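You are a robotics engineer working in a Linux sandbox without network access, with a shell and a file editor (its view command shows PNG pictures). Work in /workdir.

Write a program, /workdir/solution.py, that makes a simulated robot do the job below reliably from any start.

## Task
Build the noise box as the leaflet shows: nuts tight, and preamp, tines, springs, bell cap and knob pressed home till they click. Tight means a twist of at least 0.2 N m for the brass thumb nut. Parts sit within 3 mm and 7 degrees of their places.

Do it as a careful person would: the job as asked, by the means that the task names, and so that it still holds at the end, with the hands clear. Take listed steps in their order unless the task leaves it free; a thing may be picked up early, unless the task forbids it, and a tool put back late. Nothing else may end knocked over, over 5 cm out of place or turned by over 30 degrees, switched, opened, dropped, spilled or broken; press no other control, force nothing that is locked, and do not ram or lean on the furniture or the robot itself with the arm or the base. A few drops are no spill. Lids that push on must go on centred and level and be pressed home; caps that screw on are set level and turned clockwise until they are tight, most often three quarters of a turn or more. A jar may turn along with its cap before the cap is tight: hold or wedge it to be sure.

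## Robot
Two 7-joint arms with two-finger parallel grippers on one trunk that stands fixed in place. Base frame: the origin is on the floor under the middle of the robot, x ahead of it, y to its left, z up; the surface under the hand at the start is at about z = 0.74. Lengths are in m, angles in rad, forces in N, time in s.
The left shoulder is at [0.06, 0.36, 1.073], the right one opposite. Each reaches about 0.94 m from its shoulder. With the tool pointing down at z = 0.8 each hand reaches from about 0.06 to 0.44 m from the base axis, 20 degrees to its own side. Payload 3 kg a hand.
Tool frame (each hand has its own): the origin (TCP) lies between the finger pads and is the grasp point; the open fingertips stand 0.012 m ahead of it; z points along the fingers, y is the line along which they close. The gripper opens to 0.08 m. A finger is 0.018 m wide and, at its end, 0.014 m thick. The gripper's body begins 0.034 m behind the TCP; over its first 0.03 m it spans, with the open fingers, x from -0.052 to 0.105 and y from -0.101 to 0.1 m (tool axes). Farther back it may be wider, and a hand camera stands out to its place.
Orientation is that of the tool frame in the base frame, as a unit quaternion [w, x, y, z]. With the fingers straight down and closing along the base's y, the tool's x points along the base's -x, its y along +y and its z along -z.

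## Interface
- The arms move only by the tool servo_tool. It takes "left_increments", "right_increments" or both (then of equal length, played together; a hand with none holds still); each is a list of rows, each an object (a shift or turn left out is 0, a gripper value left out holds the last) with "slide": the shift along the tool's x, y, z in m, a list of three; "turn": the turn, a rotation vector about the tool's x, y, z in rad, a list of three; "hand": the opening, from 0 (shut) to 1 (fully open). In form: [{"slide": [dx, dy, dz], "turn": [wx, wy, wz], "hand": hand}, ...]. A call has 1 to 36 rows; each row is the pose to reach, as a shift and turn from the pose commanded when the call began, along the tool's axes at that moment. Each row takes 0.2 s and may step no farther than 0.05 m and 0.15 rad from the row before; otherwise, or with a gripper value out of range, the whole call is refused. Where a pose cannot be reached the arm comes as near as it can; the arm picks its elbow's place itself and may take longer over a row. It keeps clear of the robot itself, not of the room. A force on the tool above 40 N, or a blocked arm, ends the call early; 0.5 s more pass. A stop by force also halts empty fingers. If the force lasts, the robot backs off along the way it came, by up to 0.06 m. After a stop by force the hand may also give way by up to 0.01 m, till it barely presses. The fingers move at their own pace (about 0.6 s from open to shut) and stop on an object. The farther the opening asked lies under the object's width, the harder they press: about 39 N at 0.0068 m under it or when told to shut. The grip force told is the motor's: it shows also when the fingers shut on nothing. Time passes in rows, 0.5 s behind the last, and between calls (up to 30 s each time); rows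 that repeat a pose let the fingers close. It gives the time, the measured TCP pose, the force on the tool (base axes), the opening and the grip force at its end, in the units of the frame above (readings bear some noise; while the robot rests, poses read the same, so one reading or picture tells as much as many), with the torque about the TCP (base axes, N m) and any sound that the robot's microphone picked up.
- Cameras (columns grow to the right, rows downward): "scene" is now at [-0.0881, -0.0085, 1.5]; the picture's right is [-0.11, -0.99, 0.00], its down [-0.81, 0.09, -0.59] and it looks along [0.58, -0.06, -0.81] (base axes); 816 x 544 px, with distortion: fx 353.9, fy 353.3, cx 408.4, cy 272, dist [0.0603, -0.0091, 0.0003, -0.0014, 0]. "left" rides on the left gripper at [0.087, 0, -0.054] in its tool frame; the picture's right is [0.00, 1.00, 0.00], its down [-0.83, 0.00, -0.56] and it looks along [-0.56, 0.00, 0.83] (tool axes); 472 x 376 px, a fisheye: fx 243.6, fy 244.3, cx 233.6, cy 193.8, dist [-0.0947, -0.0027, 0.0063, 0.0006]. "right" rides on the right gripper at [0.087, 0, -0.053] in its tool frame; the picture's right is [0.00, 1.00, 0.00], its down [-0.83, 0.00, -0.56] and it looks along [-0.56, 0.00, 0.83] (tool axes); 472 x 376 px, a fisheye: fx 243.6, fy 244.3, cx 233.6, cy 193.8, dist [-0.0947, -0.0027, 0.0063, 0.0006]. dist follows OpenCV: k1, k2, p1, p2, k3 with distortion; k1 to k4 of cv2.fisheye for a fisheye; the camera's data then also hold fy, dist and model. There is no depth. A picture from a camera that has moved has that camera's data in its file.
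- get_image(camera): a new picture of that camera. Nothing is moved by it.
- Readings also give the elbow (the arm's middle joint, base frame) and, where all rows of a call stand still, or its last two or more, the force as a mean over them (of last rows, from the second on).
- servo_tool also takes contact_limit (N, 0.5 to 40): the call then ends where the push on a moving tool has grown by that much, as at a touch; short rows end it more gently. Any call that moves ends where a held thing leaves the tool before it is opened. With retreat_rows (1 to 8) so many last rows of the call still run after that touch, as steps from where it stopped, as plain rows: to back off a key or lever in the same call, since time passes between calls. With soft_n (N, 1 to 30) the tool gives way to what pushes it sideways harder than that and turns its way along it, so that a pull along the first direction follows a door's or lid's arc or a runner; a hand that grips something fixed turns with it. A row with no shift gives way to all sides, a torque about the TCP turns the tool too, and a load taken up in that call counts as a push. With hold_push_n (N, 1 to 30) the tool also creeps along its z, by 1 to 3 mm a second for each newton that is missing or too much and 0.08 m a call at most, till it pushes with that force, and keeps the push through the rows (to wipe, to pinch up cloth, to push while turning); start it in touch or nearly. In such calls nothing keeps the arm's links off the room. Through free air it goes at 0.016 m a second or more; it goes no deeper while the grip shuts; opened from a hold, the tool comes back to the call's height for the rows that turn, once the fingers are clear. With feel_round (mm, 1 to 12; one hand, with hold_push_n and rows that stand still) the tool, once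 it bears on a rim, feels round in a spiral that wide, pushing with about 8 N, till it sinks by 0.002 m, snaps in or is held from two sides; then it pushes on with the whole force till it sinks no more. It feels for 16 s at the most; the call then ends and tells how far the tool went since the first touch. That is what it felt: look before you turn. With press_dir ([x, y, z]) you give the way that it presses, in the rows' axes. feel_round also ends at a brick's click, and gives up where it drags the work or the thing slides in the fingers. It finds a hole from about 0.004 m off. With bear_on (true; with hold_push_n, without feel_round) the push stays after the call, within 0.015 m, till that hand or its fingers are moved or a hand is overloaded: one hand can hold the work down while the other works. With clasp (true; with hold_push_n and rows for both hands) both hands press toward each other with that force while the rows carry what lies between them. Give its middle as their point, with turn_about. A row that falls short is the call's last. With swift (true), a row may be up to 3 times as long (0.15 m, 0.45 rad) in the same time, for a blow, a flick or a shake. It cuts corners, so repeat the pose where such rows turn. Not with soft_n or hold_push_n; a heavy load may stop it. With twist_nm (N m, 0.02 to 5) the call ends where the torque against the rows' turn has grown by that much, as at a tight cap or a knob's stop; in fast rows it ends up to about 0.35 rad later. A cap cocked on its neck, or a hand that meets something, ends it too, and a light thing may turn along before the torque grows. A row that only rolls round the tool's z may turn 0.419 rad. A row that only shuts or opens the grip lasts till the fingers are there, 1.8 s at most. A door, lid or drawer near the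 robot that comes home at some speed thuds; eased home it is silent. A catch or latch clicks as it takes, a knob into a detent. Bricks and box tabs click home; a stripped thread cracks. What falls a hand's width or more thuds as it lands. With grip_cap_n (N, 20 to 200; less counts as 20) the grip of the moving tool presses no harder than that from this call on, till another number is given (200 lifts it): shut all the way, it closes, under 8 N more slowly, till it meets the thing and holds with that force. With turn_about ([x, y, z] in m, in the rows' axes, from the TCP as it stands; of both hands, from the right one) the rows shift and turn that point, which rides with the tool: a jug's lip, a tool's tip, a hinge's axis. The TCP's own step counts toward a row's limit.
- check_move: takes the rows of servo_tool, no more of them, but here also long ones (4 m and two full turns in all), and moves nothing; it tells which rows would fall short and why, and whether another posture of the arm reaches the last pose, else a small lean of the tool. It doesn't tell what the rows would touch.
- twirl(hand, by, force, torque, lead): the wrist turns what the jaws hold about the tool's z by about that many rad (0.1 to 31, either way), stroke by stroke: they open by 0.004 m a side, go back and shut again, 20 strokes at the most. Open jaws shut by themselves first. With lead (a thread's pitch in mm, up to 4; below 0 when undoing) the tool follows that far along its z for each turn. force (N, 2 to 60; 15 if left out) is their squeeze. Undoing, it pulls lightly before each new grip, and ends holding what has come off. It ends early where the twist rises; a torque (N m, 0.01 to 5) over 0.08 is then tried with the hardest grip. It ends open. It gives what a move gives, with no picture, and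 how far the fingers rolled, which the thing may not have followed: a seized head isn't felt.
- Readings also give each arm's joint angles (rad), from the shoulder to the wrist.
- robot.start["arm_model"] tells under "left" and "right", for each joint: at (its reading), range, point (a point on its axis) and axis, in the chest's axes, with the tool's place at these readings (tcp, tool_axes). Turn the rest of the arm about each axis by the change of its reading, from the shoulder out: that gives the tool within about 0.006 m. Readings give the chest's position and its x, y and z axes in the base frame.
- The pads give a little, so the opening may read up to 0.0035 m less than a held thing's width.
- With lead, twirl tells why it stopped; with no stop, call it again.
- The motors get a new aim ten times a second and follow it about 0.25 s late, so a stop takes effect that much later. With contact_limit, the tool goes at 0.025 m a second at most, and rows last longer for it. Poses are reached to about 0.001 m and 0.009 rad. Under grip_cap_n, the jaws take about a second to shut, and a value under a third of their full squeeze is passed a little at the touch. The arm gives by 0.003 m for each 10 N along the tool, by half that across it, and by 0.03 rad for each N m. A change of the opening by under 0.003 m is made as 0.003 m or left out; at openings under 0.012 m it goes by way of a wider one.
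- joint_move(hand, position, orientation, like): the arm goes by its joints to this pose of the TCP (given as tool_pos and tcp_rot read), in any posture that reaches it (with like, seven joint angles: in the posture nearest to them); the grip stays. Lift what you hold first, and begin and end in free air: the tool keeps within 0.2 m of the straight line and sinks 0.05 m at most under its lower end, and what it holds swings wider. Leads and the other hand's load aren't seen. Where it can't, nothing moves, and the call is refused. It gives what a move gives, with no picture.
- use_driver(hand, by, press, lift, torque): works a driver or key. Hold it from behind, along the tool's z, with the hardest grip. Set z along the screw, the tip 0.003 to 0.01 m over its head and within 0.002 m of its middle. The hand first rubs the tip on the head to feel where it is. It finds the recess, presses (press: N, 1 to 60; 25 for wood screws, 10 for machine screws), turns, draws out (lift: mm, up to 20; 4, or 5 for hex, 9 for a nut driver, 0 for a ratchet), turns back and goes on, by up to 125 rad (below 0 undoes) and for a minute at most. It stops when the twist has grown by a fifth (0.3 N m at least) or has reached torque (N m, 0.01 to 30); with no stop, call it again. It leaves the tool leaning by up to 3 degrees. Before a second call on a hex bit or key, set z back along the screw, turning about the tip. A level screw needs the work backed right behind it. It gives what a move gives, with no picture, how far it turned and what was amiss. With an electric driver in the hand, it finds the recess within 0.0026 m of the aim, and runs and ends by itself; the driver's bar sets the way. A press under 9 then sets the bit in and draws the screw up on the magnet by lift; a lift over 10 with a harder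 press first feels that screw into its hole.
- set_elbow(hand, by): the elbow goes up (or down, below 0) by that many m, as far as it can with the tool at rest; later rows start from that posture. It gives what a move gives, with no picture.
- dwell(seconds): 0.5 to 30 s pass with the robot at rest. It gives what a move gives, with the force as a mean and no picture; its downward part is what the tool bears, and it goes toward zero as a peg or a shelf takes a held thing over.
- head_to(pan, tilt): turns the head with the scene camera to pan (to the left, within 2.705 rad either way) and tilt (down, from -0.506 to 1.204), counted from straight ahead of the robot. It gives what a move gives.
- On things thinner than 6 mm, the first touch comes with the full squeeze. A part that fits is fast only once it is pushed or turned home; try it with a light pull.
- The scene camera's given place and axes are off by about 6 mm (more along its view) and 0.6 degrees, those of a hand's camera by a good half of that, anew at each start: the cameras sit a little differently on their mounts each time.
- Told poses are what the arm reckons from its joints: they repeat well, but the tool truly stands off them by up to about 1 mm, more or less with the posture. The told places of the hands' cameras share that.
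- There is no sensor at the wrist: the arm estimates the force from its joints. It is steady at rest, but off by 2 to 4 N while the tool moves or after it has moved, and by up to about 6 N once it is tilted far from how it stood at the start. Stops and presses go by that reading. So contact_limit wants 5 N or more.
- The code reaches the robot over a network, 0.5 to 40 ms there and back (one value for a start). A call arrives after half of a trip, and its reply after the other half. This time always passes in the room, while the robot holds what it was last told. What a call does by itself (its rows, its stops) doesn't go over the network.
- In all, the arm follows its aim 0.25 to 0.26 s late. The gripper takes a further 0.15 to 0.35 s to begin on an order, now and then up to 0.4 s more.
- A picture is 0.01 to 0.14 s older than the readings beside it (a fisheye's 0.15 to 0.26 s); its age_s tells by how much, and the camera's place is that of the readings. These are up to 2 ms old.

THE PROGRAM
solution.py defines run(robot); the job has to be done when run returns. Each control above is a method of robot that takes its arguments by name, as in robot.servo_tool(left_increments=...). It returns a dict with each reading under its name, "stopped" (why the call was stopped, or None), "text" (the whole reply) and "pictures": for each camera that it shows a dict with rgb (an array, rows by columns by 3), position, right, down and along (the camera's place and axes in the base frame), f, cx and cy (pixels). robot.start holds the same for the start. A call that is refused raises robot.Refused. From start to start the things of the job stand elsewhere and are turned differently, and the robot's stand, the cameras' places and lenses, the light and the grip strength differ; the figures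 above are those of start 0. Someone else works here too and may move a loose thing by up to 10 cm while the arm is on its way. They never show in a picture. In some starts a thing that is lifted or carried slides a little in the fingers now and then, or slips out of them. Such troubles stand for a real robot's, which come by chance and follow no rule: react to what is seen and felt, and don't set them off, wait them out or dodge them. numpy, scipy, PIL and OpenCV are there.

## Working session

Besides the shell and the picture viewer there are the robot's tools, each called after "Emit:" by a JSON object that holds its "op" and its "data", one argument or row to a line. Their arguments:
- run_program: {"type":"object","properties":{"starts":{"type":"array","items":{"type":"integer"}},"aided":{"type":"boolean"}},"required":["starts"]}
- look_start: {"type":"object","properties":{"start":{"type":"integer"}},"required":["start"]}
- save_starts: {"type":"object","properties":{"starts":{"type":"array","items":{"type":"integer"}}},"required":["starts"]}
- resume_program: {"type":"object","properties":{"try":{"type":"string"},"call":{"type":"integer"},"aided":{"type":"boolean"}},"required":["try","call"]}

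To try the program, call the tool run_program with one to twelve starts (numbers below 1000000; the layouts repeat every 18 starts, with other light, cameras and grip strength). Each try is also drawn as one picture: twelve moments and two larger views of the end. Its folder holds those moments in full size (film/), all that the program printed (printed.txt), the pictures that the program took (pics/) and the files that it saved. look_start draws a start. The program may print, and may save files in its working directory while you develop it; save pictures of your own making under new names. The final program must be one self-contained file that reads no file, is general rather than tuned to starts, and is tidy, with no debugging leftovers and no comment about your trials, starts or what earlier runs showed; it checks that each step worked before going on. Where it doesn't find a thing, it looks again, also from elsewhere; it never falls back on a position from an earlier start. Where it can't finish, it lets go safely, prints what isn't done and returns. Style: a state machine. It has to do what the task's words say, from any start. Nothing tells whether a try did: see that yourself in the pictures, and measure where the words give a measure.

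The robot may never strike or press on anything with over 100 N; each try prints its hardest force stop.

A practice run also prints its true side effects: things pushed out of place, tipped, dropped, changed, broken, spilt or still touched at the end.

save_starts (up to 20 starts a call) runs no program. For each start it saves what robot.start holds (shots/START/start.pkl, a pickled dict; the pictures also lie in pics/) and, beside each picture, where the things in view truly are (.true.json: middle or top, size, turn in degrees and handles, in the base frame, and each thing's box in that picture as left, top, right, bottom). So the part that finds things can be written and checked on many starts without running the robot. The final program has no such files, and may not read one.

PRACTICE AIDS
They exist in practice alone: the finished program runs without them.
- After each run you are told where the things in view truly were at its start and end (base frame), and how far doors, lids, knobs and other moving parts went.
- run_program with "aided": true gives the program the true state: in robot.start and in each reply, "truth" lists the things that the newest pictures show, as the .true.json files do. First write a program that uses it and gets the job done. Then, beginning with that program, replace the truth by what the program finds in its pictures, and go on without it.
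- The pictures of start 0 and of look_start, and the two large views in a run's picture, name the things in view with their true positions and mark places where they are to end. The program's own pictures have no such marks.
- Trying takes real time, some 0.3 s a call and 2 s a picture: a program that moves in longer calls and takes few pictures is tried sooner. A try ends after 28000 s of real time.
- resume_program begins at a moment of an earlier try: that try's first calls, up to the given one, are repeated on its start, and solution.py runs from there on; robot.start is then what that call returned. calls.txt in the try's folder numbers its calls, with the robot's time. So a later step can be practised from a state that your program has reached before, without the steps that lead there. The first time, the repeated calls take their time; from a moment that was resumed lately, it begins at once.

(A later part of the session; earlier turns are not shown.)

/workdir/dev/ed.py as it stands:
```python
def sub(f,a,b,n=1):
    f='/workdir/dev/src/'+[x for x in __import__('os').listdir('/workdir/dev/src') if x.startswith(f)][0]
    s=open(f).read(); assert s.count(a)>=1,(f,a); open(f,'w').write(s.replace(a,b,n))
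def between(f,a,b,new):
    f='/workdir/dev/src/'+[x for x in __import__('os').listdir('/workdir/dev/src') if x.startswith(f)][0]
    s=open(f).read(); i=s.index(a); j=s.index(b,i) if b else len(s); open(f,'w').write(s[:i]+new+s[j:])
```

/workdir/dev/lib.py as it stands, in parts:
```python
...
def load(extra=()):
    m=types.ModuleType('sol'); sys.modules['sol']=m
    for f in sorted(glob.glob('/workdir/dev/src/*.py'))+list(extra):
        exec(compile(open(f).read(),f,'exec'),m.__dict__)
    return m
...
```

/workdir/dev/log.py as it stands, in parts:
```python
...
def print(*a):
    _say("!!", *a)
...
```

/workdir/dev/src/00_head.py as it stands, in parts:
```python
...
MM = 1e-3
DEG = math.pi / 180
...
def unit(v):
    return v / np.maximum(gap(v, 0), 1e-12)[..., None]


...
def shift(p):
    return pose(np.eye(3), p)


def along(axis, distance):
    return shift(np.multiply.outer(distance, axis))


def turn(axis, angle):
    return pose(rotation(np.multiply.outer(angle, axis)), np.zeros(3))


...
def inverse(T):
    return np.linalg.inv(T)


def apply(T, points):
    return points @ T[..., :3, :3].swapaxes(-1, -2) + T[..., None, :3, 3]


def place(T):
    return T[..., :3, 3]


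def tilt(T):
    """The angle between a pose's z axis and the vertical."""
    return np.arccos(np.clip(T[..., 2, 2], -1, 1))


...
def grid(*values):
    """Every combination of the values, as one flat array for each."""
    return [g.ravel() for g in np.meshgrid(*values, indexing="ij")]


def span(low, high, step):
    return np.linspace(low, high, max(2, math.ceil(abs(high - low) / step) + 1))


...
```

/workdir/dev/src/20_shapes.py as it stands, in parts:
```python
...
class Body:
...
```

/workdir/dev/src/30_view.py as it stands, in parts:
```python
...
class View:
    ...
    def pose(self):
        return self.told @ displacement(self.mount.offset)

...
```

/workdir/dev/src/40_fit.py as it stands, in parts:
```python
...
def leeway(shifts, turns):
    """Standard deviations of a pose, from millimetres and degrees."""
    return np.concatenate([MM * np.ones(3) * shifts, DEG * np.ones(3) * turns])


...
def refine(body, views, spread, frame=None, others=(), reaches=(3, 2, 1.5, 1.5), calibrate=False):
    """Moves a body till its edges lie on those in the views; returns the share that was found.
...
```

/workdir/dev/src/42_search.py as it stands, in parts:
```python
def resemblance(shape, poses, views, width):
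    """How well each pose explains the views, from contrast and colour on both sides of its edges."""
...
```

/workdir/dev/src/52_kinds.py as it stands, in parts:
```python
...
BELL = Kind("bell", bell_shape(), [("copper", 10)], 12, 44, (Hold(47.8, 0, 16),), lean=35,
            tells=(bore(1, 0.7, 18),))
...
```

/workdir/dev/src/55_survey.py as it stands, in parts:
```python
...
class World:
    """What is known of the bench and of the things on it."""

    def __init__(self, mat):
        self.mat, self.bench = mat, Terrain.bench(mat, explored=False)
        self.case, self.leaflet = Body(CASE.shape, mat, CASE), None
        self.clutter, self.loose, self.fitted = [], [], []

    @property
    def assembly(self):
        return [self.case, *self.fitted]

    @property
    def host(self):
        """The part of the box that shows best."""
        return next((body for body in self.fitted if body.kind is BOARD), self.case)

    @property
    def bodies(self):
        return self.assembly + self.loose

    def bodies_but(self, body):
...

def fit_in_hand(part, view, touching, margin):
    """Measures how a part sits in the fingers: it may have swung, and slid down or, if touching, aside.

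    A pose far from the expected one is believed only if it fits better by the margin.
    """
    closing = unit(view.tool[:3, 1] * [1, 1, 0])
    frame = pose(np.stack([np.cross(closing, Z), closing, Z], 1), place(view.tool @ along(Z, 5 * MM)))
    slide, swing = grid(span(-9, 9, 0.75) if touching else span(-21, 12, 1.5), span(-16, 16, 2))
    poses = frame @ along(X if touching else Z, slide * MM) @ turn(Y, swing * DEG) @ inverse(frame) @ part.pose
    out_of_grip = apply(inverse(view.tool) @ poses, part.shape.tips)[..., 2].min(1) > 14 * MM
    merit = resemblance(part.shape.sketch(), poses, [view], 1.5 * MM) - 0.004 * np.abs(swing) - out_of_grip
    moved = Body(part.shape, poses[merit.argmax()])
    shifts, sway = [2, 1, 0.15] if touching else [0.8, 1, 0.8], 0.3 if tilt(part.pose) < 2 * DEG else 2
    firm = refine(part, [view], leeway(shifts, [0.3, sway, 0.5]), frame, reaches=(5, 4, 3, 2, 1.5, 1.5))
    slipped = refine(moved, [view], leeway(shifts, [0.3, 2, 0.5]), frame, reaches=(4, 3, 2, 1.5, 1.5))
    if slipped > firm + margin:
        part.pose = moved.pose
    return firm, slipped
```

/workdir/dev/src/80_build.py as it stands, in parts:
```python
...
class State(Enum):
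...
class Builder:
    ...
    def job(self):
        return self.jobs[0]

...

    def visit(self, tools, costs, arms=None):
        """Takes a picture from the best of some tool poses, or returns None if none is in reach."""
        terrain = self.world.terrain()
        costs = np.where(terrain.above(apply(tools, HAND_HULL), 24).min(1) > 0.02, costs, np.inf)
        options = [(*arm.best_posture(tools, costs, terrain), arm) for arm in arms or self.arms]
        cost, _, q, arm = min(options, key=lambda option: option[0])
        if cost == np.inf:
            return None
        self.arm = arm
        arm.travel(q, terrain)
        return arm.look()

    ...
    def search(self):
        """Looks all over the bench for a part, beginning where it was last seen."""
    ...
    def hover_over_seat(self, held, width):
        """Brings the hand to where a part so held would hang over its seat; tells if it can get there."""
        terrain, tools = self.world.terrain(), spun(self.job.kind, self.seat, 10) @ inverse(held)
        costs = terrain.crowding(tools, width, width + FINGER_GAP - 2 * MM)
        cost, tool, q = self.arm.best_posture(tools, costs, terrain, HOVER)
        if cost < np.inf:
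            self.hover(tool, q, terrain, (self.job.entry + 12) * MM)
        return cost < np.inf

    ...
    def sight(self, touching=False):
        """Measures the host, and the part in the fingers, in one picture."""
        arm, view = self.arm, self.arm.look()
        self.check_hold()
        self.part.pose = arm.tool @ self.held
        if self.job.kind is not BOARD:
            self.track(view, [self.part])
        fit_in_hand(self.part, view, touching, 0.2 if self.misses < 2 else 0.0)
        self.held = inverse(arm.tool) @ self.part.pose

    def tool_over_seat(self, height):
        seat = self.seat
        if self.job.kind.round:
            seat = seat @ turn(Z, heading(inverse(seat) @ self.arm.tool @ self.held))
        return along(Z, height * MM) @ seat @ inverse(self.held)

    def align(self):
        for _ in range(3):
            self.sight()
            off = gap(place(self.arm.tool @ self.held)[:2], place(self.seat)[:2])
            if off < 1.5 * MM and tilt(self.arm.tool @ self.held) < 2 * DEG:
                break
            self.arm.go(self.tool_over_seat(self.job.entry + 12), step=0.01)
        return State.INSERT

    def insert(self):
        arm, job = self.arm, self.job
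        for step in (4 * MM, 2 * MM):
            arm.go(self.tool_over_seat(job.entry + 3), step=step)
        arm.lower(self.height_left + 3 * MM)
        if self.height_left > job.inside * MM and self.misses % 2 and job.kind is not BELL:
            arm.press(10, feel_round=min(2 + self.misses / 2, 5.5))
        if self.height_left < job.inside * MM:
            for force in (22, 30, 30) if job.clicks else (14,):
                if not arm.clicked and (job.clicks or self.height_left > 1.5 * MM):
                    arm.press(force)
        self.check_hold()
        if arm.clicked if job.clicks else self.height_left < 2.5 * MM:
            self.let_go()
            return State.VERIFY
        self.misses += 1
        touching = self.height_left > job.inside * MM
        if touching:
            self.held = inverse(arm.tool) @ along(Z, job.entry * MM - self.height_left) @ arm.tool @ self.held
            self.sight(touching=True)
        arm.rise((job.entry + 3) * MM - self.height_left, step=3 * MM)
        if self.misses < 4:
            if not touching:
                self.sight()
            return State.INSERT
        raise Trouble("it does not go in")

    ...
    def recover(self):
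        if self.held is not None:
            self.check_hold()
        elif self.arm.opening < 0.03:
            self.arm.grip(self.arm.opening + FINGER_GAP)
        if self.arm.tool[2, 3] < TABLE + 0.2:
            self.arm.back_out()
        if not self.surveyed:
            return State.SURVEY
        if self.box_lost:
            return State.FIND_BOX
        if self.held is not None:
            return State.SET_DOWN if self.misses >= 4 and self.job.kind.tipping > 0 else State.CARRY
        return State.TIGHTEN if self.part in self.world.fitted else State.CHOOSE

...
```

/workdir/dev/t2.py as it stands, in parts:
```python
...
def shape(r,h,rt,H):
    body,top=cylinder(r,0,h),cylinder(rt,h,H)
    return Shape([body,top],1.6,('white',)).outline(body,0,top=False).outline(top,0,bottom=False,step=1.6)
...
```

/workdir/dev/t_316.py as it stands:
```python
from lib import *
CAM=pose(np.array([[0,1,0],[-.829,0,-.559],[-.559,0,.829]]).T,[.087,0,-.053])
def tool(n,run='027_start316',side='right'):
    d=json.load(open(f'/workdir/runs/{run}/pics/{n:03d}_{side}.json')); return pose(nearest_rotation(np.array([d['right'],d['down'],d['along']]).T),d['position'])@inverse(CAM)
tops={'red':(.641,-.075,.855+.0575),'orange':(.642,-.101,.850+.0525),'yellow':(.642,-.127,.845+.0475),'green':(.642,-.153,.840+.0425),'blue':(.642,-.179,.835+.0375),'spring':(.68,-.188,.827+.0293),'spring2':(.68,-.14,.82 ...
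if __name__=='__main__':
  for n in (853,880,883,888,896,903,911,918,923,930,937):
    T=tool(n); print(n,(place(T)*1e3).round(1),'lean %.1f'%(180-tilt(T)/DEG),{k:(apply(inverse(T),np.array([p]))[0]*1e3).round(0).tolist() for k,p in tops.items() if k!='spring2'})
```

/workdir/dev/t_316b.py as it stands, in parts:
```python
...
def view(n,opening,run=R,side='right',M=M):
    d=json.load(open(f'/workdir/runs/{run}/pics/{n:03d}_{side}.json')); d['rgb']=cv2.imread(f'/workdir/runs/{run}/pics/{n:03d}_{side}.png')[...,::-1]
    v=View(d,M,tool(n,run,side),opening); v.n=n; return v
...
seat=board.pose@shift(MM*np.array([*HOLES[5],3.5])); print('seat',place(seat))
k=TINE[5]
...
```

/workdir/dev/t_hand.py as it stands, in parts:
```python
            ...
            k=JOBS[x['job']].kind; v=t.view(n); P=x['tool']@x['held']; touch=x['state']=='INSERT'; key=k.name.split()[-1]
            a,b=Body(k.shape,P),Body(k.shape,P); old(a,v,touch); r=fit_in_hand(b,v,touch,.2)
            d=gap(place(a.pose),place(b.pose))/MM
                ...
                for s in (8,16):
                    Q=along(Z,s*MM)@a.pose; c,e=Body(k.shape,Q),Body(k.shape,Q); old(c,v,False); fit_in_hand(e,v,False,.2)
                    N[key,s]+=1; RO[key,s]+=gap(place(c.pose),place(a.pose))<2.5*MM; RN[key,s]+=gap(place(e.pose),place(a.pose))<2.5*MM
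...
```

```bash
cd /workdir; export OMP_NUM_THREADS=1 OPENBLAS_NUM_THREADS=1; python - <<'E'
import sys; sys.path.insert(0,'dev')
from ed import *
between('55','def fit_in_hand(',None,'''def fit_in_hand(part, view, touching, margin):
    """Measures how a part sits in the fingers.

    It may have slid down or, if touching, aside, and it may have swung. Either is believed only
    if it fits the picture better by the margin.
    """
    closing, sketch = unit(view.tool[:3, 1] * [1, 1, 0]), part.shape.sketch()
    frame = pose(np.stack([np.cross(closing, Z), closing, Z], 1), place(view.tool @ along(Z, 5 * MM)))
    way, slides, shifts = (X, span(-4, 4, 0.5), [2, 1, 0.15]) if touching else (Z, span(-24, 12, 1), [0.8, 1, 0.8])
    steady = 0.3 if tilt(part.pose) < 2 * DEG else 2

    def fit(slides, swings, sway):
        slide, swing = grid(slides, swings)
        poses = frame @ along(way, slide * MM) @ turn(Y, swing * DEG) @ inverse(frame) @ part.pose
        out_of_grip = apply(inverse(view.tool) @ poses, part.shape.tips)[..., 2].min(1) > 16 * MM
        body = Body(part.shape, poses[(resemblance(sketch, poses, [view], 1.5 * MM) - out_of_grip).argmax()])
        share = refine(body, [view], leeway(shifts, [0.3, sway, 0.5]), frame, reaches=(5, 4, 3, 2, 1.5, 1.5))
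        return body.pose, share, share + resemblance(sketch, body.pose[None], [view], 1.5 * MM)[0]

    firm, slid, swung = fit([0], [0], steady), fit(slides, [0], steady), fit(slides, span(-16, 16, 2), 2)
    best = slid if slid[2] > firm[2] + margin else firm
    part.pose = swung[0] if swung[1] > best[1] + margin else best[0]
''')
sub('80','0.2 if self.misses < 2 else 0.0','0.25 if self.misses < 2 else 0.06')
sub('80','''    def visit(self, tools''','''    @property
    def waiting_height(self):
        """Millimetres over the seat at which the part clears its host, even if it has slid to the fingertips."""
        return self.job.entry + np.clip(14 - self.arm.load[:, 2].min(initial=2 * MM) / MM, 12, 26)

    def visit(self, tools''')
sub('80','(self.job.entry + 12) * MM','self.waiting_height * MM')
sub('80','self.tool_over_seat(self.job.entry + 12)','self.tool_over_seat(self.waiting_height)')
sub('80','''            return State.SET_DOWN if self.misses >= 4 and self.job.kind.tipping > 0 else State.CARRY
''','''            stands_alone = self.job.kind.tipping > 0
            return State.SET_DOWN if self.misses >= (4 if stands_alone else 12) else State.CARRY
''')
E
cat > dev/t_316c.py <<'E'
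from t_316b import *
part=Body(k.shape,shift([.697,-.389,.752]),k); refine(part,[view(n,.016) for n in (864,867,871)],leeway([3,3,.3],[.05,.05,.01]))
held=inverse(along(Z,-.05)@tool(871))@part.pose
def show(tag,b,T): print(tag,'foot',(place(inverse(seat)@b.pose)*1e3).round(1),'tilt %.1f'%(tilt(b.pose)/DEG),'top',(apply(inverse(T)@b.pose,np.array([[0,0,.065]]))[0]*1e3).round(1))
v=view(880,.004); b=Body(k.shape,v.tool@held); show('880 prior',b,v.tool); fit_in_hand(b,v,False,.25); show('880 fit',b,v.tool)
for n in (888,896,903,911,923,937):
    v=view(n,.004)
    for m in (.25,.06):
        b=Body(k.shape,seat@along(Z,.0145)); fit_in_hand(b,v,True,m); show(f'{n} touch {m}',b,v.tool)
E
python dev/t_316c.py
sed -i "s/r=fit_in_hand(b,v,touch,.2)/r=fit_in_hand(b,v,touch,.25) or 0/; s/fit_in_hand(e,v,False,.2)/fit_in_hand(e,v,False,.25)/" dev/t_hand.py
(timeout 500 python dev/t_hand.py $(cd runs; ls -d 025*) > tmp/h1.txt 2>&1 &  timeout 500 python dev/t_hand.py $(cd runs; ls -d 024*) > tmp/h2.txt 2>&1; wait); cat tmp/h1.txt tmp/h2.txt
```

```text
0.7851544256507865 [ 0.63  -0.139  0.749] [ 0.002 -0.     0.    -0.    -0.005 -0.003]
0.603738893260297 [ 0.631 -0.14   0.794]
seat [ 0.641 -0.205  0.798]
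880 prior foot [ 0.2  0.  28.6] tilt 0.2 top [-0.7 -0.  -6.5]
880 fit foot [ 0.7 -0.5 11. ] tilt 0.2 top [ 3.   0.1 10.8]
888 touch 0.25 foot [-0.5 -0.8 14.5] tilt 0.2 top [ 1.6  0.5 11.4]
888 touch 0.06 foot [-6.6  1.7 15.4] tilt 8.8 top [ 4.7  0.7 10.3]
896 touch 0.25 foot [-2.8  0.4 14.6] tilt 0.2 top [0.5 0.5 9.3]
896 touch 0.06 foot [-9.2  3.2 15.7] tilt 12.0 top [6.7 0.4 7.5]
903 touch 0.25 foot [-2.4  0.8 14.6] tilt 0.2 top [-0.3  0.5  9.3]
903 touch 0.06 foot [-7.3  3.1 15.4] tilt 10.2 top [5.6 0.5 7.5]
911 touch 0.25 foot [-1.3  0.7 14.6] tilt 0.1 top [-0.7  0.6  7.6]
911 touch 0.06 foot [-1.3  0.7 14.6] tilt 0.1 top [-0.7  0.6  7.6]
923 touch 0.25 foot [-1.7  0.3 14.5] tilt 0.1 top [-0.3 -0.   7.7]
923 touch 0.06 foot [-7.4  1.8 15.4] tilt 9.7 top [ 4.4 -0.1  6.2]
937 touch 0.25 foot [-0.6  0.6 14.5] tilt 0.1 top [-1.2 -0.2  7.3]
937 touch 0.06 foot [-0.6  0.6 14.5] tilt 0.1 top [-1.2 -0.2  7.3]
025_start290 1016 tine INSERT differs 5.5 old [ 6.7 -4.5 -0.3] 6 new [ 2.3 -1.2  0. ] 0 0
025_start291 471 nut INSERT differs 5.8 old [-0.1 -0.2  0. ] 0 new [-2.2  5.3 -0. ] 0 0
025_start293 528 spring ALIGN differs 22.4 old [0.  0.  0.2] 0 new [  0.8   1.1 -22.2] 0 0
025_start302 618 spring INSERT differs 2.4 old [ 0.1 -1.3  0. ] 0 new [ 0.   1.1 -0.1] 0 0
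025_start303 642 spring INSERT differs 2.1 old [-1.  -0.8  0. ] 0 new [ 0.4  0.7 -0. ] 0 0
025_start304 881 tine ALIGN differs 2.4 old [  0.2   1.3 -12.8] 3 new [ -0.4  -0.4 -11.3] 0 0
025_start304 939 knob ALIGN differs 4.1 old [-2.5 -3.  -0.9] 15 new [-0.5 -0.2  1.4] 0 0
025_start305 594 spring ALIGN differs 1.9 old [-0.6 -0.4 -0.4] 0 new [-0.5 -0.5 -2.3] 0 0
{('tine', 8): (7, 24, 24), ('tine', 16): (0, 24, 24), ('spring', 8): (2, 10, 11), ('spring', 16): (0, 10, 11)}
024_start271 622 spring ALIGN differs 23.2 old [-1.   0.4  0.1] 0 new [  0.6   0.3 -23. ] 0 0
024_start272 774 tine ALIGN differs 2.0 old [  0.3   2.3 -12.3] 2 new [ -0.2   0.9 -10.9] 0 0
024_start276 852 knob ALIGN differs 1.8 old [-0.1 -0.  -0.3] 0 new [ 0.3  0.3 -2. ] 0 0
024_start276 904 cap ALIGN differs 1.1 old [ 0.4  0.  -0.2] 0 new [ 1.5  0.1 -0.3] 4 0
024_start278 415 nut INSERT differs 1.0 old [ 0.6 -4.1 -0.1] 2 new [ 0.4 -3.1 -0.1] 0 0
{('spring', 8): (1, 7, 7), ('spring', 16): (0, 7, 7), ('tine', 8): (11, 22, 22), ('tine', 16): (0, 22, 22)}
```

```bash
cd /workdir; for p in "025_start291 471" "025_start302 618" "025_start303 642" "024_start278 415"; do set -- $p; echo "--- $p"; awk -v n=$2 '$1>=n-8 && $1<=n+14' runs/$1/log.txt | grep -E "grasp|in hand|lower|press|!!" | cut -c1-120 | head -9; done
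```

```text
--- 025_start291 471
 466    730     in hand (0.38,0.54) d(0.2,-0.3,0.4) r(0.1,-0.0,-0.0) err(0.1,-1.3,0.3) t0/1
 469    734     lower 0.0171  left 8.8 off(0.8,-1.2) 
 471    735     in hand (0.21,0.32) d(-0.1,-0.2,0.0) r(0.0,-0.0,0.0) err(0.0,-1.6,2.1) t0/1
 475    739     lower 0.0168  left 1.9 off(0.2,-1.0) 
 477    742     press 14  left 1.9 off(0.3,-1.0) 
--- 025_start302 618
 613   1009     in hand (0.85,0.75) d(0.0,1.0,0.5) r(0.2,0.1,-0.0) err(0.8,-0.9,-0.2) t0/0
 616   1013     lower 0.0148  left 7.5 off(0.1,-0.1) 
 618   1014     in hand (0.52,0.65) d(0.1,-1.3,0.0) r(-0.0,-0.0,-0.0) err(0.2,-1.3,2.5) t0/1
 622   1018     lower 0.0158  left 10.3 off(0.1,0.4) 
 623   1024     press 10 {'feel_round': 2.5} left 2.7 off(0.4,-0.2) 
 625   1027     press 22  left 1.4 off(-0.0,-0.7) CLICK
--- 025_start303 642
 637   1071     in hand (0.69,0.62) d(-0.2,-0.3,0.3) r(-0.1,-0.0,0.0) err(-1.0,-1.5,0.4) t0/0
 640   1075     lower 0.0159  left 8.0 off(0.2,-0.1) 
 642   1076     in hand (0.50,0.56) d(-1.1,-0.8,0.0) r(-0.1,-0.1,-0.0) err(-1.7,-2.5,1.7) t0/0
 646   1081     lower 0.0152  left 2.3 off(-0.5,-0.5) 
 648   1084     press 22  left 1.0 off(-0.3,-1.3) CLICK
--- 024_start278 415
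 410    644     in hand (0.86,0.86) d(-0.4,0.1,-0.1) r(-0.1,-0.0,0.0) err(0.3,-0.6,0.3) t0/0
 413    648     lower 0.0168  left 8.9 off(0.3,-0.2) 
 415    649     in hand (0.53,0.75) d(0.5,-3.8,-0.1) r(-2.7,-0.4,-0.0) err(0.5,-4.9,2.3) t2/0
 419    653     lower 0.0168  left 12.6 off(-0.2,0.6) 
 420    660     press 10 {'feel_round': 2.5} left 1.5 off(0.4,-4.3) 
```

```bash
cd /workdir; python - <<'E'
import re,glob
E=dict(battery=5,preamp=5,puck=5,soundboard=22,nut=11,spring=9.5,tine=14.5,bell=13,knob=10,cap=9); I=dict(battery=2.5,preamp=4,puck=2.5,soundboard=19,nut=7,spring=7,tine=11,bell=9,knob=7.5,cap=6.5)
rows=[]
for f in sorted(glob.glob('/workdir/runs/02[1-6]*/log.txt')):
    job=''; L=[l for l in open(f) if re.search('==|lower|press|in hand|VERIFY|ALIGN',l)]
    for i,l in enumerate(L):
        if '==' in l: job=l.split()[-1]
        m=re.search(r'lower .*left (\S+)',l)
        if m and float(m[1])>I[job] and 'CLICK' not in l:
            nxt=L[i+1]; 
            if 'in hand' in nxt:
                e=re.search(r'err\((.*?)\)',nxt); rows.append((job,'look',round(float(m[1])-E[job],1),e and e[1]))
            elif 'feel' in nxt:
                rows.append((job,'feel',round(float(m[1])-E[job],1),'ok' if float(re.search(r'left (\S+)',nxt)[1])<I[job] or 'CLICK' in nxt else 'FAIL'))
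import itertools
for k,g in itertools.groupby(sorted(rows,key=lambda r:r[:3]),key=lambda r:r[:2]): print(k,' '.join(f'{r[2]}[{r[3]}]' for r in g))
E
```

```text
('battery', 'feel') 0.0[ok] 1.4[ok]
('battery', 'look') -0.7[2.2,1.5,0.6] -0.4[-0.2,-2.5,-0.4] 1.0[1.3,-0.2,-0.2]
('bell', 'look') -1.6[-0.0,0.5,-0.6] -1.2[-1.1,1.3,-1.3] -1.1[1.2,-0.4,-0.7] -0.7[2.4,-0.6,-1.3] -0.6[-2.3,0.9,-0.3] -0.6[0.3,0.2,-0.7] -0.5[1.5,-0.2,-0.5] -0.5[-1.8,1.3,-0.3] -0.4[-2.5,0.8,-0.3] -0.4[-1.9,1.2,-0.3] -0.3[-2.1,1.6,-0.5] -0.3[-1.0,-0.0,-0.3] -0.3[0.8,0.2,-0.7] -0.2[1.9,-0.1,-1.2] -0.2[-0.5,0.0,-0.5] -0.2[-2.3,1.3,-0.1] -0.2[-1.0,-0.1,-0.4] -0.2[0.3,-0.3,-0.8] -0.2[-1.6,-0.3,-1.1] -0.2[1.4,-0.2,-0.6] -0.2[0.7,0.4,-0.7] -0.2[0.2,-0.7,-0.6] -0.1[1.8,-1.0,-0.8] -0.1[1.9,-0.4,-0.4] -0.1[1.2,0.1,-0.6] -0.1[-2.0,1.6,-0.4] -0.1[-2.1,1.0,-0.3] -0.1[-1.8,1.4,-0.3] -0.1[1.4,-0.3,-0.3] -0.1[-1.4,0.2,-0.6] -0.1[-1.0,0.1,-0.5] -0.1[0.6,0.5,-0.6] 0.0[2.4,-0.8,-1.2] 0.0[0.0,0.9,-0.9] 0.0[-0.1,0.5,-0.8] 0.0[-0.7,0.8,-0.7] 0.0[-0.4,0.6,-0.6] 0.0[1.7,-0.8,-0.6] 0.0[1.8,0.2,-0.7] 0.0[-2.3,1.3,-0.2] 0.0[-2.5,1.1,-0.4] 0.0[-0.8,0.4,-0.4] 0.0[0.0,0.6,-0.6] 0.0[0.8,-0.2,-0.6] 0.0[0.8,-0.4,-0.8] 0.0[-1.4,-0.8,-0.7] 0.0[0.7,-0.4,-0.6] 0.0[1.1,-0.3,-0.6] 0.0[0.3,-0.5,-0.7] 0.0[0.3,0.3,-0.7] 0.1[-0.5,0.2,-0.4] 0.1[1.8,-0.3,-0.5] 0.1[-2.0,0.8,-0.3] 0.1[1.4,0.3,-0.2] 0.1[0.1,0.5,-0.4] 0.1[-0.2,0.5,-0.7] 0.1[-1.5,-0.8,-0.9] 0.1[1.9,-0.4,-1.6] 0.1[0.2,0.0,-0.7] 0.2[1.8,-0.2,-1.2] 0.2[-0.7,0.8,-0.6] 0.2[1.3,-0.4,-0.5] 0.2[-0.4,-0.5,-0.4] 0.2[1.6,-0.2,-0.6] 0.2[1.7,-0.1,-0.6] 0.3[-0.7,0.8,-0.8] 0.3[1.3,-0.1,-0.6] 0.3[1.3,0.1,-0.5] 0.3[1.5,0.1,-0.4] 0.3[0.7,-0.2,-0.7] 0.4[-0.6,0.1,-0.7] 0.4[-0.4,0.1,-0.5] 0.4[0.5,0.6,-0.4] 0.5[-0.0,0.6,-0.9] 0.5[0.6,-0.2,-0.6] 0.6[0.7,-0.3,-0.6] 0.6[1.4,0.2,-0.2] 0.7[-1.6,0.4,-0.7] 0.7[0.1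,0.2,-0.6] 0.9[-1.0,0.0,-0.4] 1.1[0.2,0.8,-0.5] 1.3[-1.9,-0.1,-1.3]
('cap', 'feel') -1.2[ok] -1.1[ok] 0.7[ok] 1.3[ok] 1.7[ok] 1.7[ok]
('cap', 'look') -2.1[None] -2.0[None] -1.9[None] -1.7[None] -0.7[None] 2.2[None] 2.4[None]
('knob', 'feel') -1.8[ok] -1.4[ok] -1.0[ok] -0.1[ok] 0.2[ok] 0.4[ok] 0.8[ok] 1.3[ok] 2.1[ok]
('knob', 'look') -2.0[None] -1.9[None] -1.9[None] -1.3[None] -1.2[None] -1.1[None] -0.3[None] -0.2[None] 0.0[None] 0.0[None] 1.4[None]
('nut', 'feel') -0.6[ok] -0.2[ok] -0.1[ok] 0.1[ok] 0.5[ok] 0.6[ok] 0.6[ok] 0.8[ok] 1.3[ok] 1.3[ok] 1.4[ok] 1.5[ok] 1.6[ok] 2.1[ok] 2.2[ok]
('nut', 'look') -2.4[-1.1,-0.8,2.3] -2.3[1.3,2.6,2.6] -2.2[0.0,-1.6,2.1] -2.1[0.5,-4.9,2.3] -2.0[0.6,3.1,2.4] -1.9[-4.7,-0.4,2.3] -1.4[-0.8,-1.1,1.1] -1.2[-0.9,-1.1,2.3] -1.1[-0.8,-1.3,1.3] -1.1[-0.5,1.2,1.2] -0.8[-0.9,-0.3,1.9] -0.6[-0.1,0.3,0.2] -0.4[1.6,0.6,0.5] -0.1[0.9,0.7,0.5] 0.0[0.1,-0.7,0.6] 0.3[0.8,0.2,0.7]
('puck', 'feel') 1.2[ok] 1.4[ok]
('puck', 'look') -0.6[-0.7,1.1,1.5] 0.1[0.5,-0.3,1.4] 1.0[-0.1,2.7,0.4]
('spring', 'feel') -0.9[ok] -0.2[ok] 0.1[ok] 0.4[ok] 0.8[ok]
('spring', 'look') -2.0[-0.5,0.6,0.4] -2.0[0.2,-1.3,2.5] -1.5[-1.7,-2.5,1.7] -1.1[-0.2,-0.4,1.5] -0.8[0.8,1.0,1.4] 0.3[-1.4,1.2,1.8] 0.4[-0.4,0.3,0.6]
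('tine', 'feel') -0.9[ok] -0.1[FAIL] -0.1[ok] 0.1[ok] 2.2[FAIL]
('tine', 'look') -2.9[None] -2.5[-1.3,-1.3,1.1] -1.7[-0.0,0.3,1.2] -1.7[-0.9,-0.9,1.0] -1.7[None] -1.6[None] -1.4[-0.1,-1.2,0.8] -1.1[-1.1,-1.0,0.9] -0.9[0.1,-0.5,1.1] -0.9[0.3,0.3,0.7] -0.4[None] -0.1[1.3,-1.1,0.4]
```

```bash
cd /workdir; export OMP_NUM_THREADS=1 OPENBLAS_NUM_THREADS=1; python - <<'E'
import sys; sys.path.insert(0,'dev')
from ed import *
sub('55','''    firm, slid, swung = fit([0], [0], steady), fit(slides, [0], steady), fit(slides, span(-16, 16, 2), 2)
    best = slid if slid[2] > firm[2] + margin else firm
    part.pose = swung[0] if swung[1] > best[1] + margin else best[0]
''','''    best, share, merit = fit([0], [0], steady)
    slid, slid_share, slid_merit = fit(slides, [0], steady)
    if slid_merit > merit + margin and not touching:
        best, share = slid, slid_share
    swung, swung_share, _ = fit(slides, span(-16, 16, 2), 2)
    part.pose = swung if swung_share > share + margin else best
''')
sub('55','[2, 1, 0.15]) if touching','[2, 1, 0.4]) if touching')
sub('80','''        if self.height_left > job.inside * MM and self.misses % 2 and job.kind is not BELL:
''','''        on_the_chamfer = self.height_left < (job.entry - 1) * MM
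        if self.height_left > job.inside * MM and (on_the_chamfer or self.misses % 2) and job.kind is not BELL:
''')
E
python dev/t_316c.py | tail -14
(timeout 500 python dev/t_hand.py $(cd runs; ls -d 025*) > tmp/h1.txt 2>&1 &  timeout 500 python dev/t_hand.py $(cd runs; ls -d 024*) > tmp/h2.txt 2>&1; wait); cat tmp/h1.txt tmp/h2.txt; cat runs/027_start309/printed.txt
```

```text
880 prior foot [ 0.2  0.  28.6] tilt 0.2 top [-0.7 -0.  -6.5]
880 fit foot [ 0.7 -0.5 11. ] tilt 0.2 top [ 3.   0.1 10.8]
888 touch 0.25 foot [-0.3 -0.9 14.7] tilt 0.2 top [ 1.7  0.5 11.2]
888 touch 0.06 foot [-6.6  1.7 15.4] tilt 8.8 top [ 4.7  0.6 10.3]
896 touch 0.25 foot [-2.4  0.2 14.8] tilt 0.2 top [0.8 0.5 8.9]
896 touch 0.06 foot [-9.1  3.2 15.7] tilt 12.0 top [6.8 0.4 7.4]
903 touch 0.25 foot [-2.1  0.7 14.8] tilt 0.2 top [0.  0.5 9. ]
903 touch 0.06 foot [-2.1  0.7 14.8] tilt 0.2 top [0.  0.5 9. ]
911 touch 0.25 foot [-0.7  0.5 14.8] tilt 0.0 top [-0.3  0.6  7.2]
911 touch 0.06 foot [-0.7  0.5 14.8] tilt 0.0 top [-0.3  0.6  7.2]
923 touch 0.25 foot [-1.3  0.2 14.8] tilt 0.1 top [-0.  -0.   7.3]
923 touch 0.06 foot [-1.3  0.2 14.8] tilt 0.1 top [-0.  -0.   7.3]
937 touch 0.25 foot [-0.2  0.5 14.7] tilt 0.1 top [-0.9 -0.2  7. ]
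937 touch 0.06 foot [-0.2  0.5 14.7] tilt 0.1 top [-0.9 -0.2  7. ]
025_start290 132 battery INSERT differs 1.2 old [ 1.3  0.7 -0. ] 0 new [ 1.3 -0.5 -0.1] 0 0
025_start290 1010 tine INSERT differs 2.5 old [-2.1  1.9 -0.1] 0 new [-0.   0.5  0.3] 0 0
025_start290 1016 tine INSERT differs 5.7 old [ 6.7 -4.5 -0.3] 6 new [ 2.1 -1.1  0.4] 0 0
025_start292 961 cap INSERT differs 1.2 old [-3.  -0.6 -0.1] 0 new [-1.9 -0.5 -0.6] 0 0
025_start293 465 nut INSERT differs 0.9 old [ 0.3  3.1 -0.1] 0 new [ 0.2  2.3 -0.6] 0 0
025_start293 528 spring ALIGN differs 22.4 old [0.  0.  0.2] 0 new [  0.8   1.1 -22.2] 0 0
025_start293 976 cap INSERT differs 1.3 old [-1.4  0.6 -0.1] 0 new [-0.2  0.2 -0.4] 3 0
025_start299 913 knob INSERT differs 1.0 old [-1.6 -0.7  0. ] 0 new [-2.3 -1.1  0.6] 0 0
025_start300 987 cap INSERT differs 2.1 old [-4.7 -1.1 -0.1] 0 new [-3.  -0.4 -0.9] 0 0
025_start302 962 cap INSERT differs 1.6 old [-2.9  0.4 -0. ] 0 new [-2.6 -1.  -0.7] 0 0
025_start304 881 tine ALIGN differs 2.4 old [  0.2   1.3 -12.8] 3 new [ -0.4  -0.4 -11.3] 0 0
025_start304 939 knob ALIGN differs 4.1 old [-2.5 -3.  -0.9] 15 new [-0.5 -0.2  1.4] 0 0
025_start304 947 knob INSERT differs 1.0 old [-1.6 -0.9 -0.1] 8 new [-1.  -0.3 -0.5] 0 0
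025_start305 594 spring ALIGN differs 1.9 old [-0.6 -0.4 -0.4] 0 new [-0.5 -0.5 -2.3] 0 0
025_start305 599 spring INSERT differs 2.6 old [ 0.4  0.4 -0. ] 0 new [-0.9  2.5 -1. ] 0 0
{('tine', 8): (7, 24, 24), ('tine', 16): (0, 24, 24), ('spring', 8): (2, 10, 11), ('spring', 16): (0, 10, 11)}
024_start271 447 nut INSERT differs 1.6 old [-4.9 -0.7 -0.2] 0 new [-3.4 -0.5 -0.7] 0 0
024_start271 622 spring ALIGN differs 23.2 old [-1.   0.4  0.1] 0 new [  0.6   0.3 -23. ] 0 0
024_start272 774 tine ALIGN differs 2.0 old [  0.3   2.3 -12.3] 2 new [ -0.2   0.9 -10.9] 0 0
024_start272 1152 cap INSERT differs 1.1 old [2.6 0.1 0.1] 0 new [ 1.6 -0.2  0.4] 0 0
024_start272 1215 cap INSERT differs 0.8 old [0.1 0.5 0. ] 0 new [-0.7  0.5 -0.1] 0 0
024_start276 852 knob ALIGN differs 1.8 old [-0.1 -0.  -0.3] 0 new [ 0.3  0.3 -2. ] 0 0
024_start276 904 cap ALIGN differs 1.1 old [ 0.4  0.  -0.2] 0 new [ 1.5  0.1 -0.3] 4 0
024_start278 415 nut INSERT differs 1.6 old [ 0.6 -4.1 -0.1] 2 new [ 0.3 -2.6 -0.5] 0 0
024_start280 851 knob INSERT differs 1.1 old [0.8 0.3 0. ] 0 new [-0.3 -0.1  0.3] 0 0
{('spring', 8): (1, 7, 7), ('spring', 16): (0, 7, 7), ('tine', 8): (11, 22, 22), ('tine', 16): (0, 22, 22)}
thumb nut, locate: it found no way there; nothing moved
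spring, pick: it has moved
spring, locate: it is not where it was
spring, set_down: stopped (right hand): the held thing left the tool; the commanded pose is now the measured one
spring, recover: it slipped out of the fingers
spring, search: it is nowhere in sight
The noise box is built.
```

```bash
cd /workdir; python - <<'E'
import glob
for d in sorted(glob.glob('/workdir/runs/027*')):
    L=[l.split() for l in open(d+'/calls.txt')]; L=[(int(l[0]),float(l[1]),l[3]) for l in L if len(l)>3]
    print(d[-3:],[(b[0],round(b[1]-a[1]),b[2][:5]) for a,b in zip(L,L[1:]) if b[1]-a[1]>14][:30])
E
```

```text
306 [(79, 32, 'joint')]
307 [(81, 32, 'joint'), (233, 16, 'joint')]
308 [(86, 33, 'joint')]
309 [(84, 28, 'joint'), (583, 18, 'servo'), (610, 24, 'joint'), (613, 23, 'joint'), (616, 22, 'joint'), (619, 25, 'joint'), (622, 25, 'joint'), (625, 25, 'joint'), (628, 25, 'joint'), (631, 26, 'joint'), (635, 23, 'joint'), (638, 32, 'joint'), (644, 16, 'joint'), (647, 17, 'joint'), (650, 20, 'joint'), (653, 21, 'joint'), (657, 32, 'joint'), (660, 32, 'joint'), (663, 23, 'joint'), (666, 27, 'joint'), (669, 30, 'joint')]
310 [(82, 30, 'joint')]
311 [(83, 32, 'joint')]
312 [(85, 32, 'joint')]
313 [(85, 32, 'joint')]
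314 [(85, 33, 'joint')]
315 [(84, 33, 'joint')]
316 [(81, 26, 'joint'), (836, 17, 'servo'), (850, 17, 'servo'), (876, 17, 'servo'), (902, 17, 'servo'), (928, 17, 'servo'), (954, 17, 'servo'), (980, 17, 'servo'), (1006, 17, 'servo')]
317 [(81, 32, 'joint')]
```

```bash
cd /workdir && cat dev/build.sh && ls dev/src && diff <(cat solution.py) tmp/final_v1.py | head -5; wc -l solution.py
```

```text
#!/bin/bash
# usage: dev/build.sh [extra files]  -> solution.py
cd /workdir; cat dev/src/*.py "$@" > solution.py
00_head.py
10_kin.py
20_shapes.py
30_view.py
40_fit.py
42_search.py
50_terrain.py
52_kinds.py
55_survey.py
60_arm.py
70_plan.py
80_build.py
2155 solution.py
```

```bash
cd /workdir && export OMP_NUM_THREADS=1 OPENBLAS_NUM_THREADS=1 && dev/build.sh && awk 'length>120{print FILENAME": "FNR}' solution.py; python -m pyflakes solution.py 2>&1 | head; diff tmp/final_v1.py solution.py; time python dev/fake.py 903 2>&1 | tail -15
```

```text
python3.13: No module named pyflakes
1286,1288c1286,1292
< def fit_in_hand(part, view, touching):
<     """Measures how a part sits in the fingers: it may have swung, and slid down or, if touching, aside."""
<     closing = unit(view.tool[:3, 1] * [1, 1, 0])
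---
> def fit_in_hand(part, view, touching, margin):
>     """Measures how a part sits in the fingers.
> 
>     It may have slid down or, if touching, aside, and it may have swung. Either is believed only
>     if it fits the picture better by the margin.
>     """
>     closing, sketch = unit(view.tool[:3, 1] * [1, 1, 0]), part.shape.sketch()
1290,1297c1294,1310
<     slide, swing = grid(span(-1, 1, 0.125) * (4 if touching else 12) * MM, span(-16, 16, 2) * DEG)
<     poses = frame @ along(X if touching else Z, slide) @ turn(Y, swing) @ inverse(frame) @ part.pose
<     moved = Body(part.shape, poses[resemblance(part.shape.sketch(), poses, [view], 1.5 * MM).argmax()])
<     shifts, sway = [2, 1, 0.15] if touching else [0.8, 1, 0.8], 0.3 if tilt(part.pose) < 2 * DEG else 2
<     firm = refine(part, [view], leeway(shifts, [0.3, sway, 0.5]), frame, reaches=(5, 4, 3, 2, 1.5, 1.5))
<     slipped = refine(moved, [view], leeway(shifts, [0.3, 2, 0.5]), frame, reaches=(4, 3, 2, 1.5, 1.5))
<     if slipped > firm + 0.2:
<         part.pose = moved.pose
---
>     way, slides, shifts = (X, span(-4, 4, 0.5), [2, 1, 0.4]) if touching else (Z, span(-24, 12, 1), [0.8, 1, 0.8])
>     steady = 0.3 if tilt(part.pose) < 2 * DEG else 2
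> 
>     def fit(slides, swings, sway):
>         slide, swing = grid(slides, swings)
>         poses = frame @ along(way, slide * MM) @ turn(Y, swing * DEG) @ inverse(frame) @ part.pose
>         out_of_grip = apply(inverse(view.tool) @ poses, part.shape.tips)[..., 2].min(1) > 16 * MM
>         body = Body(part.shape, poses[(resemblance(sketch, poses, [view], 1.5 * MM) - out_of_grip).argmax()])
>         share = refine(body, [view], leeway(shifts, [0.3, sway, 0.5]), frame, reaches=(5, 4, 3, 2, 1.5, 1.5))
>         return body.pose, share, share + resemblance(sketch, body.pose[None], [view], 1.5 * MM)[0]
> 
>     best, share, merit = fit([0], [0], steady)
>     slid, slid_share, slid_merit = fit(slides, [0], steady)
>     if slid_merit > merit + margin and not touching:
>         best, share = slid, slid_share
>     swung, swung_share, _ = fit(slides, span(-16, 16, 2), 2)
>     part.pose = swung if swung_share > share + margin else best
1786a1800,1804
>     @property
>     def waiting_height(self):
>         """Millimetres over the seat at which the part clears its host, even if it has slid to the fingertips."""
>         return self.job.entry + np.clip(14 - self.arm.load[:, 2].min(initial=2 * MM) / MM, 12, 26)
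> 
1990c2008
<             self.hover(tool, q, terrain, (self.job.entry + 12) * MM)
---
>             self.hover(tool, q, terrain, self.waiting_height * MM)
2023c2041
<         fit_in_hand(self.part, view, touching)
---
>         fit_in_hand(self.part, view, touching, 0.25 if self.misses < 2 else 0.06)
2038c2056
<             self.arm.go(self.tool_over_seat(self.job.entry + 12), step=0.01)
---
>             self.arm.go(self.tool_over_seat(self.waiting_height), step=0.01)
2046,2047c2064,2066
<         if self.height_left > job.inside * MM and self.misses % 2 and job.kind is not BELL:
<             arm.press(10, feel_round=2.5)
---
>         on_the_chamfer = self.height_left < (job.entry - 1) * MM
>         if self.height_left > job.inside * MM and (on_the_chamfer or self.misses % 2) and job.kind is not BELL:
>             arm.press(10, feel_round=min(2 + self.misses / 2, 5.5))
2138c2157,2158
<             return State.SET_DOWN if self.misses >= 4 and self.job.kind.tipping > 0 else State.CARRY
---
>             stands_alone = self.job.kind.tipping > 0
>             return State.SET_DOWN if self.misses >= (4 if stands_alone else 12) else State.CARRY
left 0 skipped None troubles 4ver cpu 65 mem 198
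real	1m5.306s
user	1m5.054s
sys	0m0.200s
```

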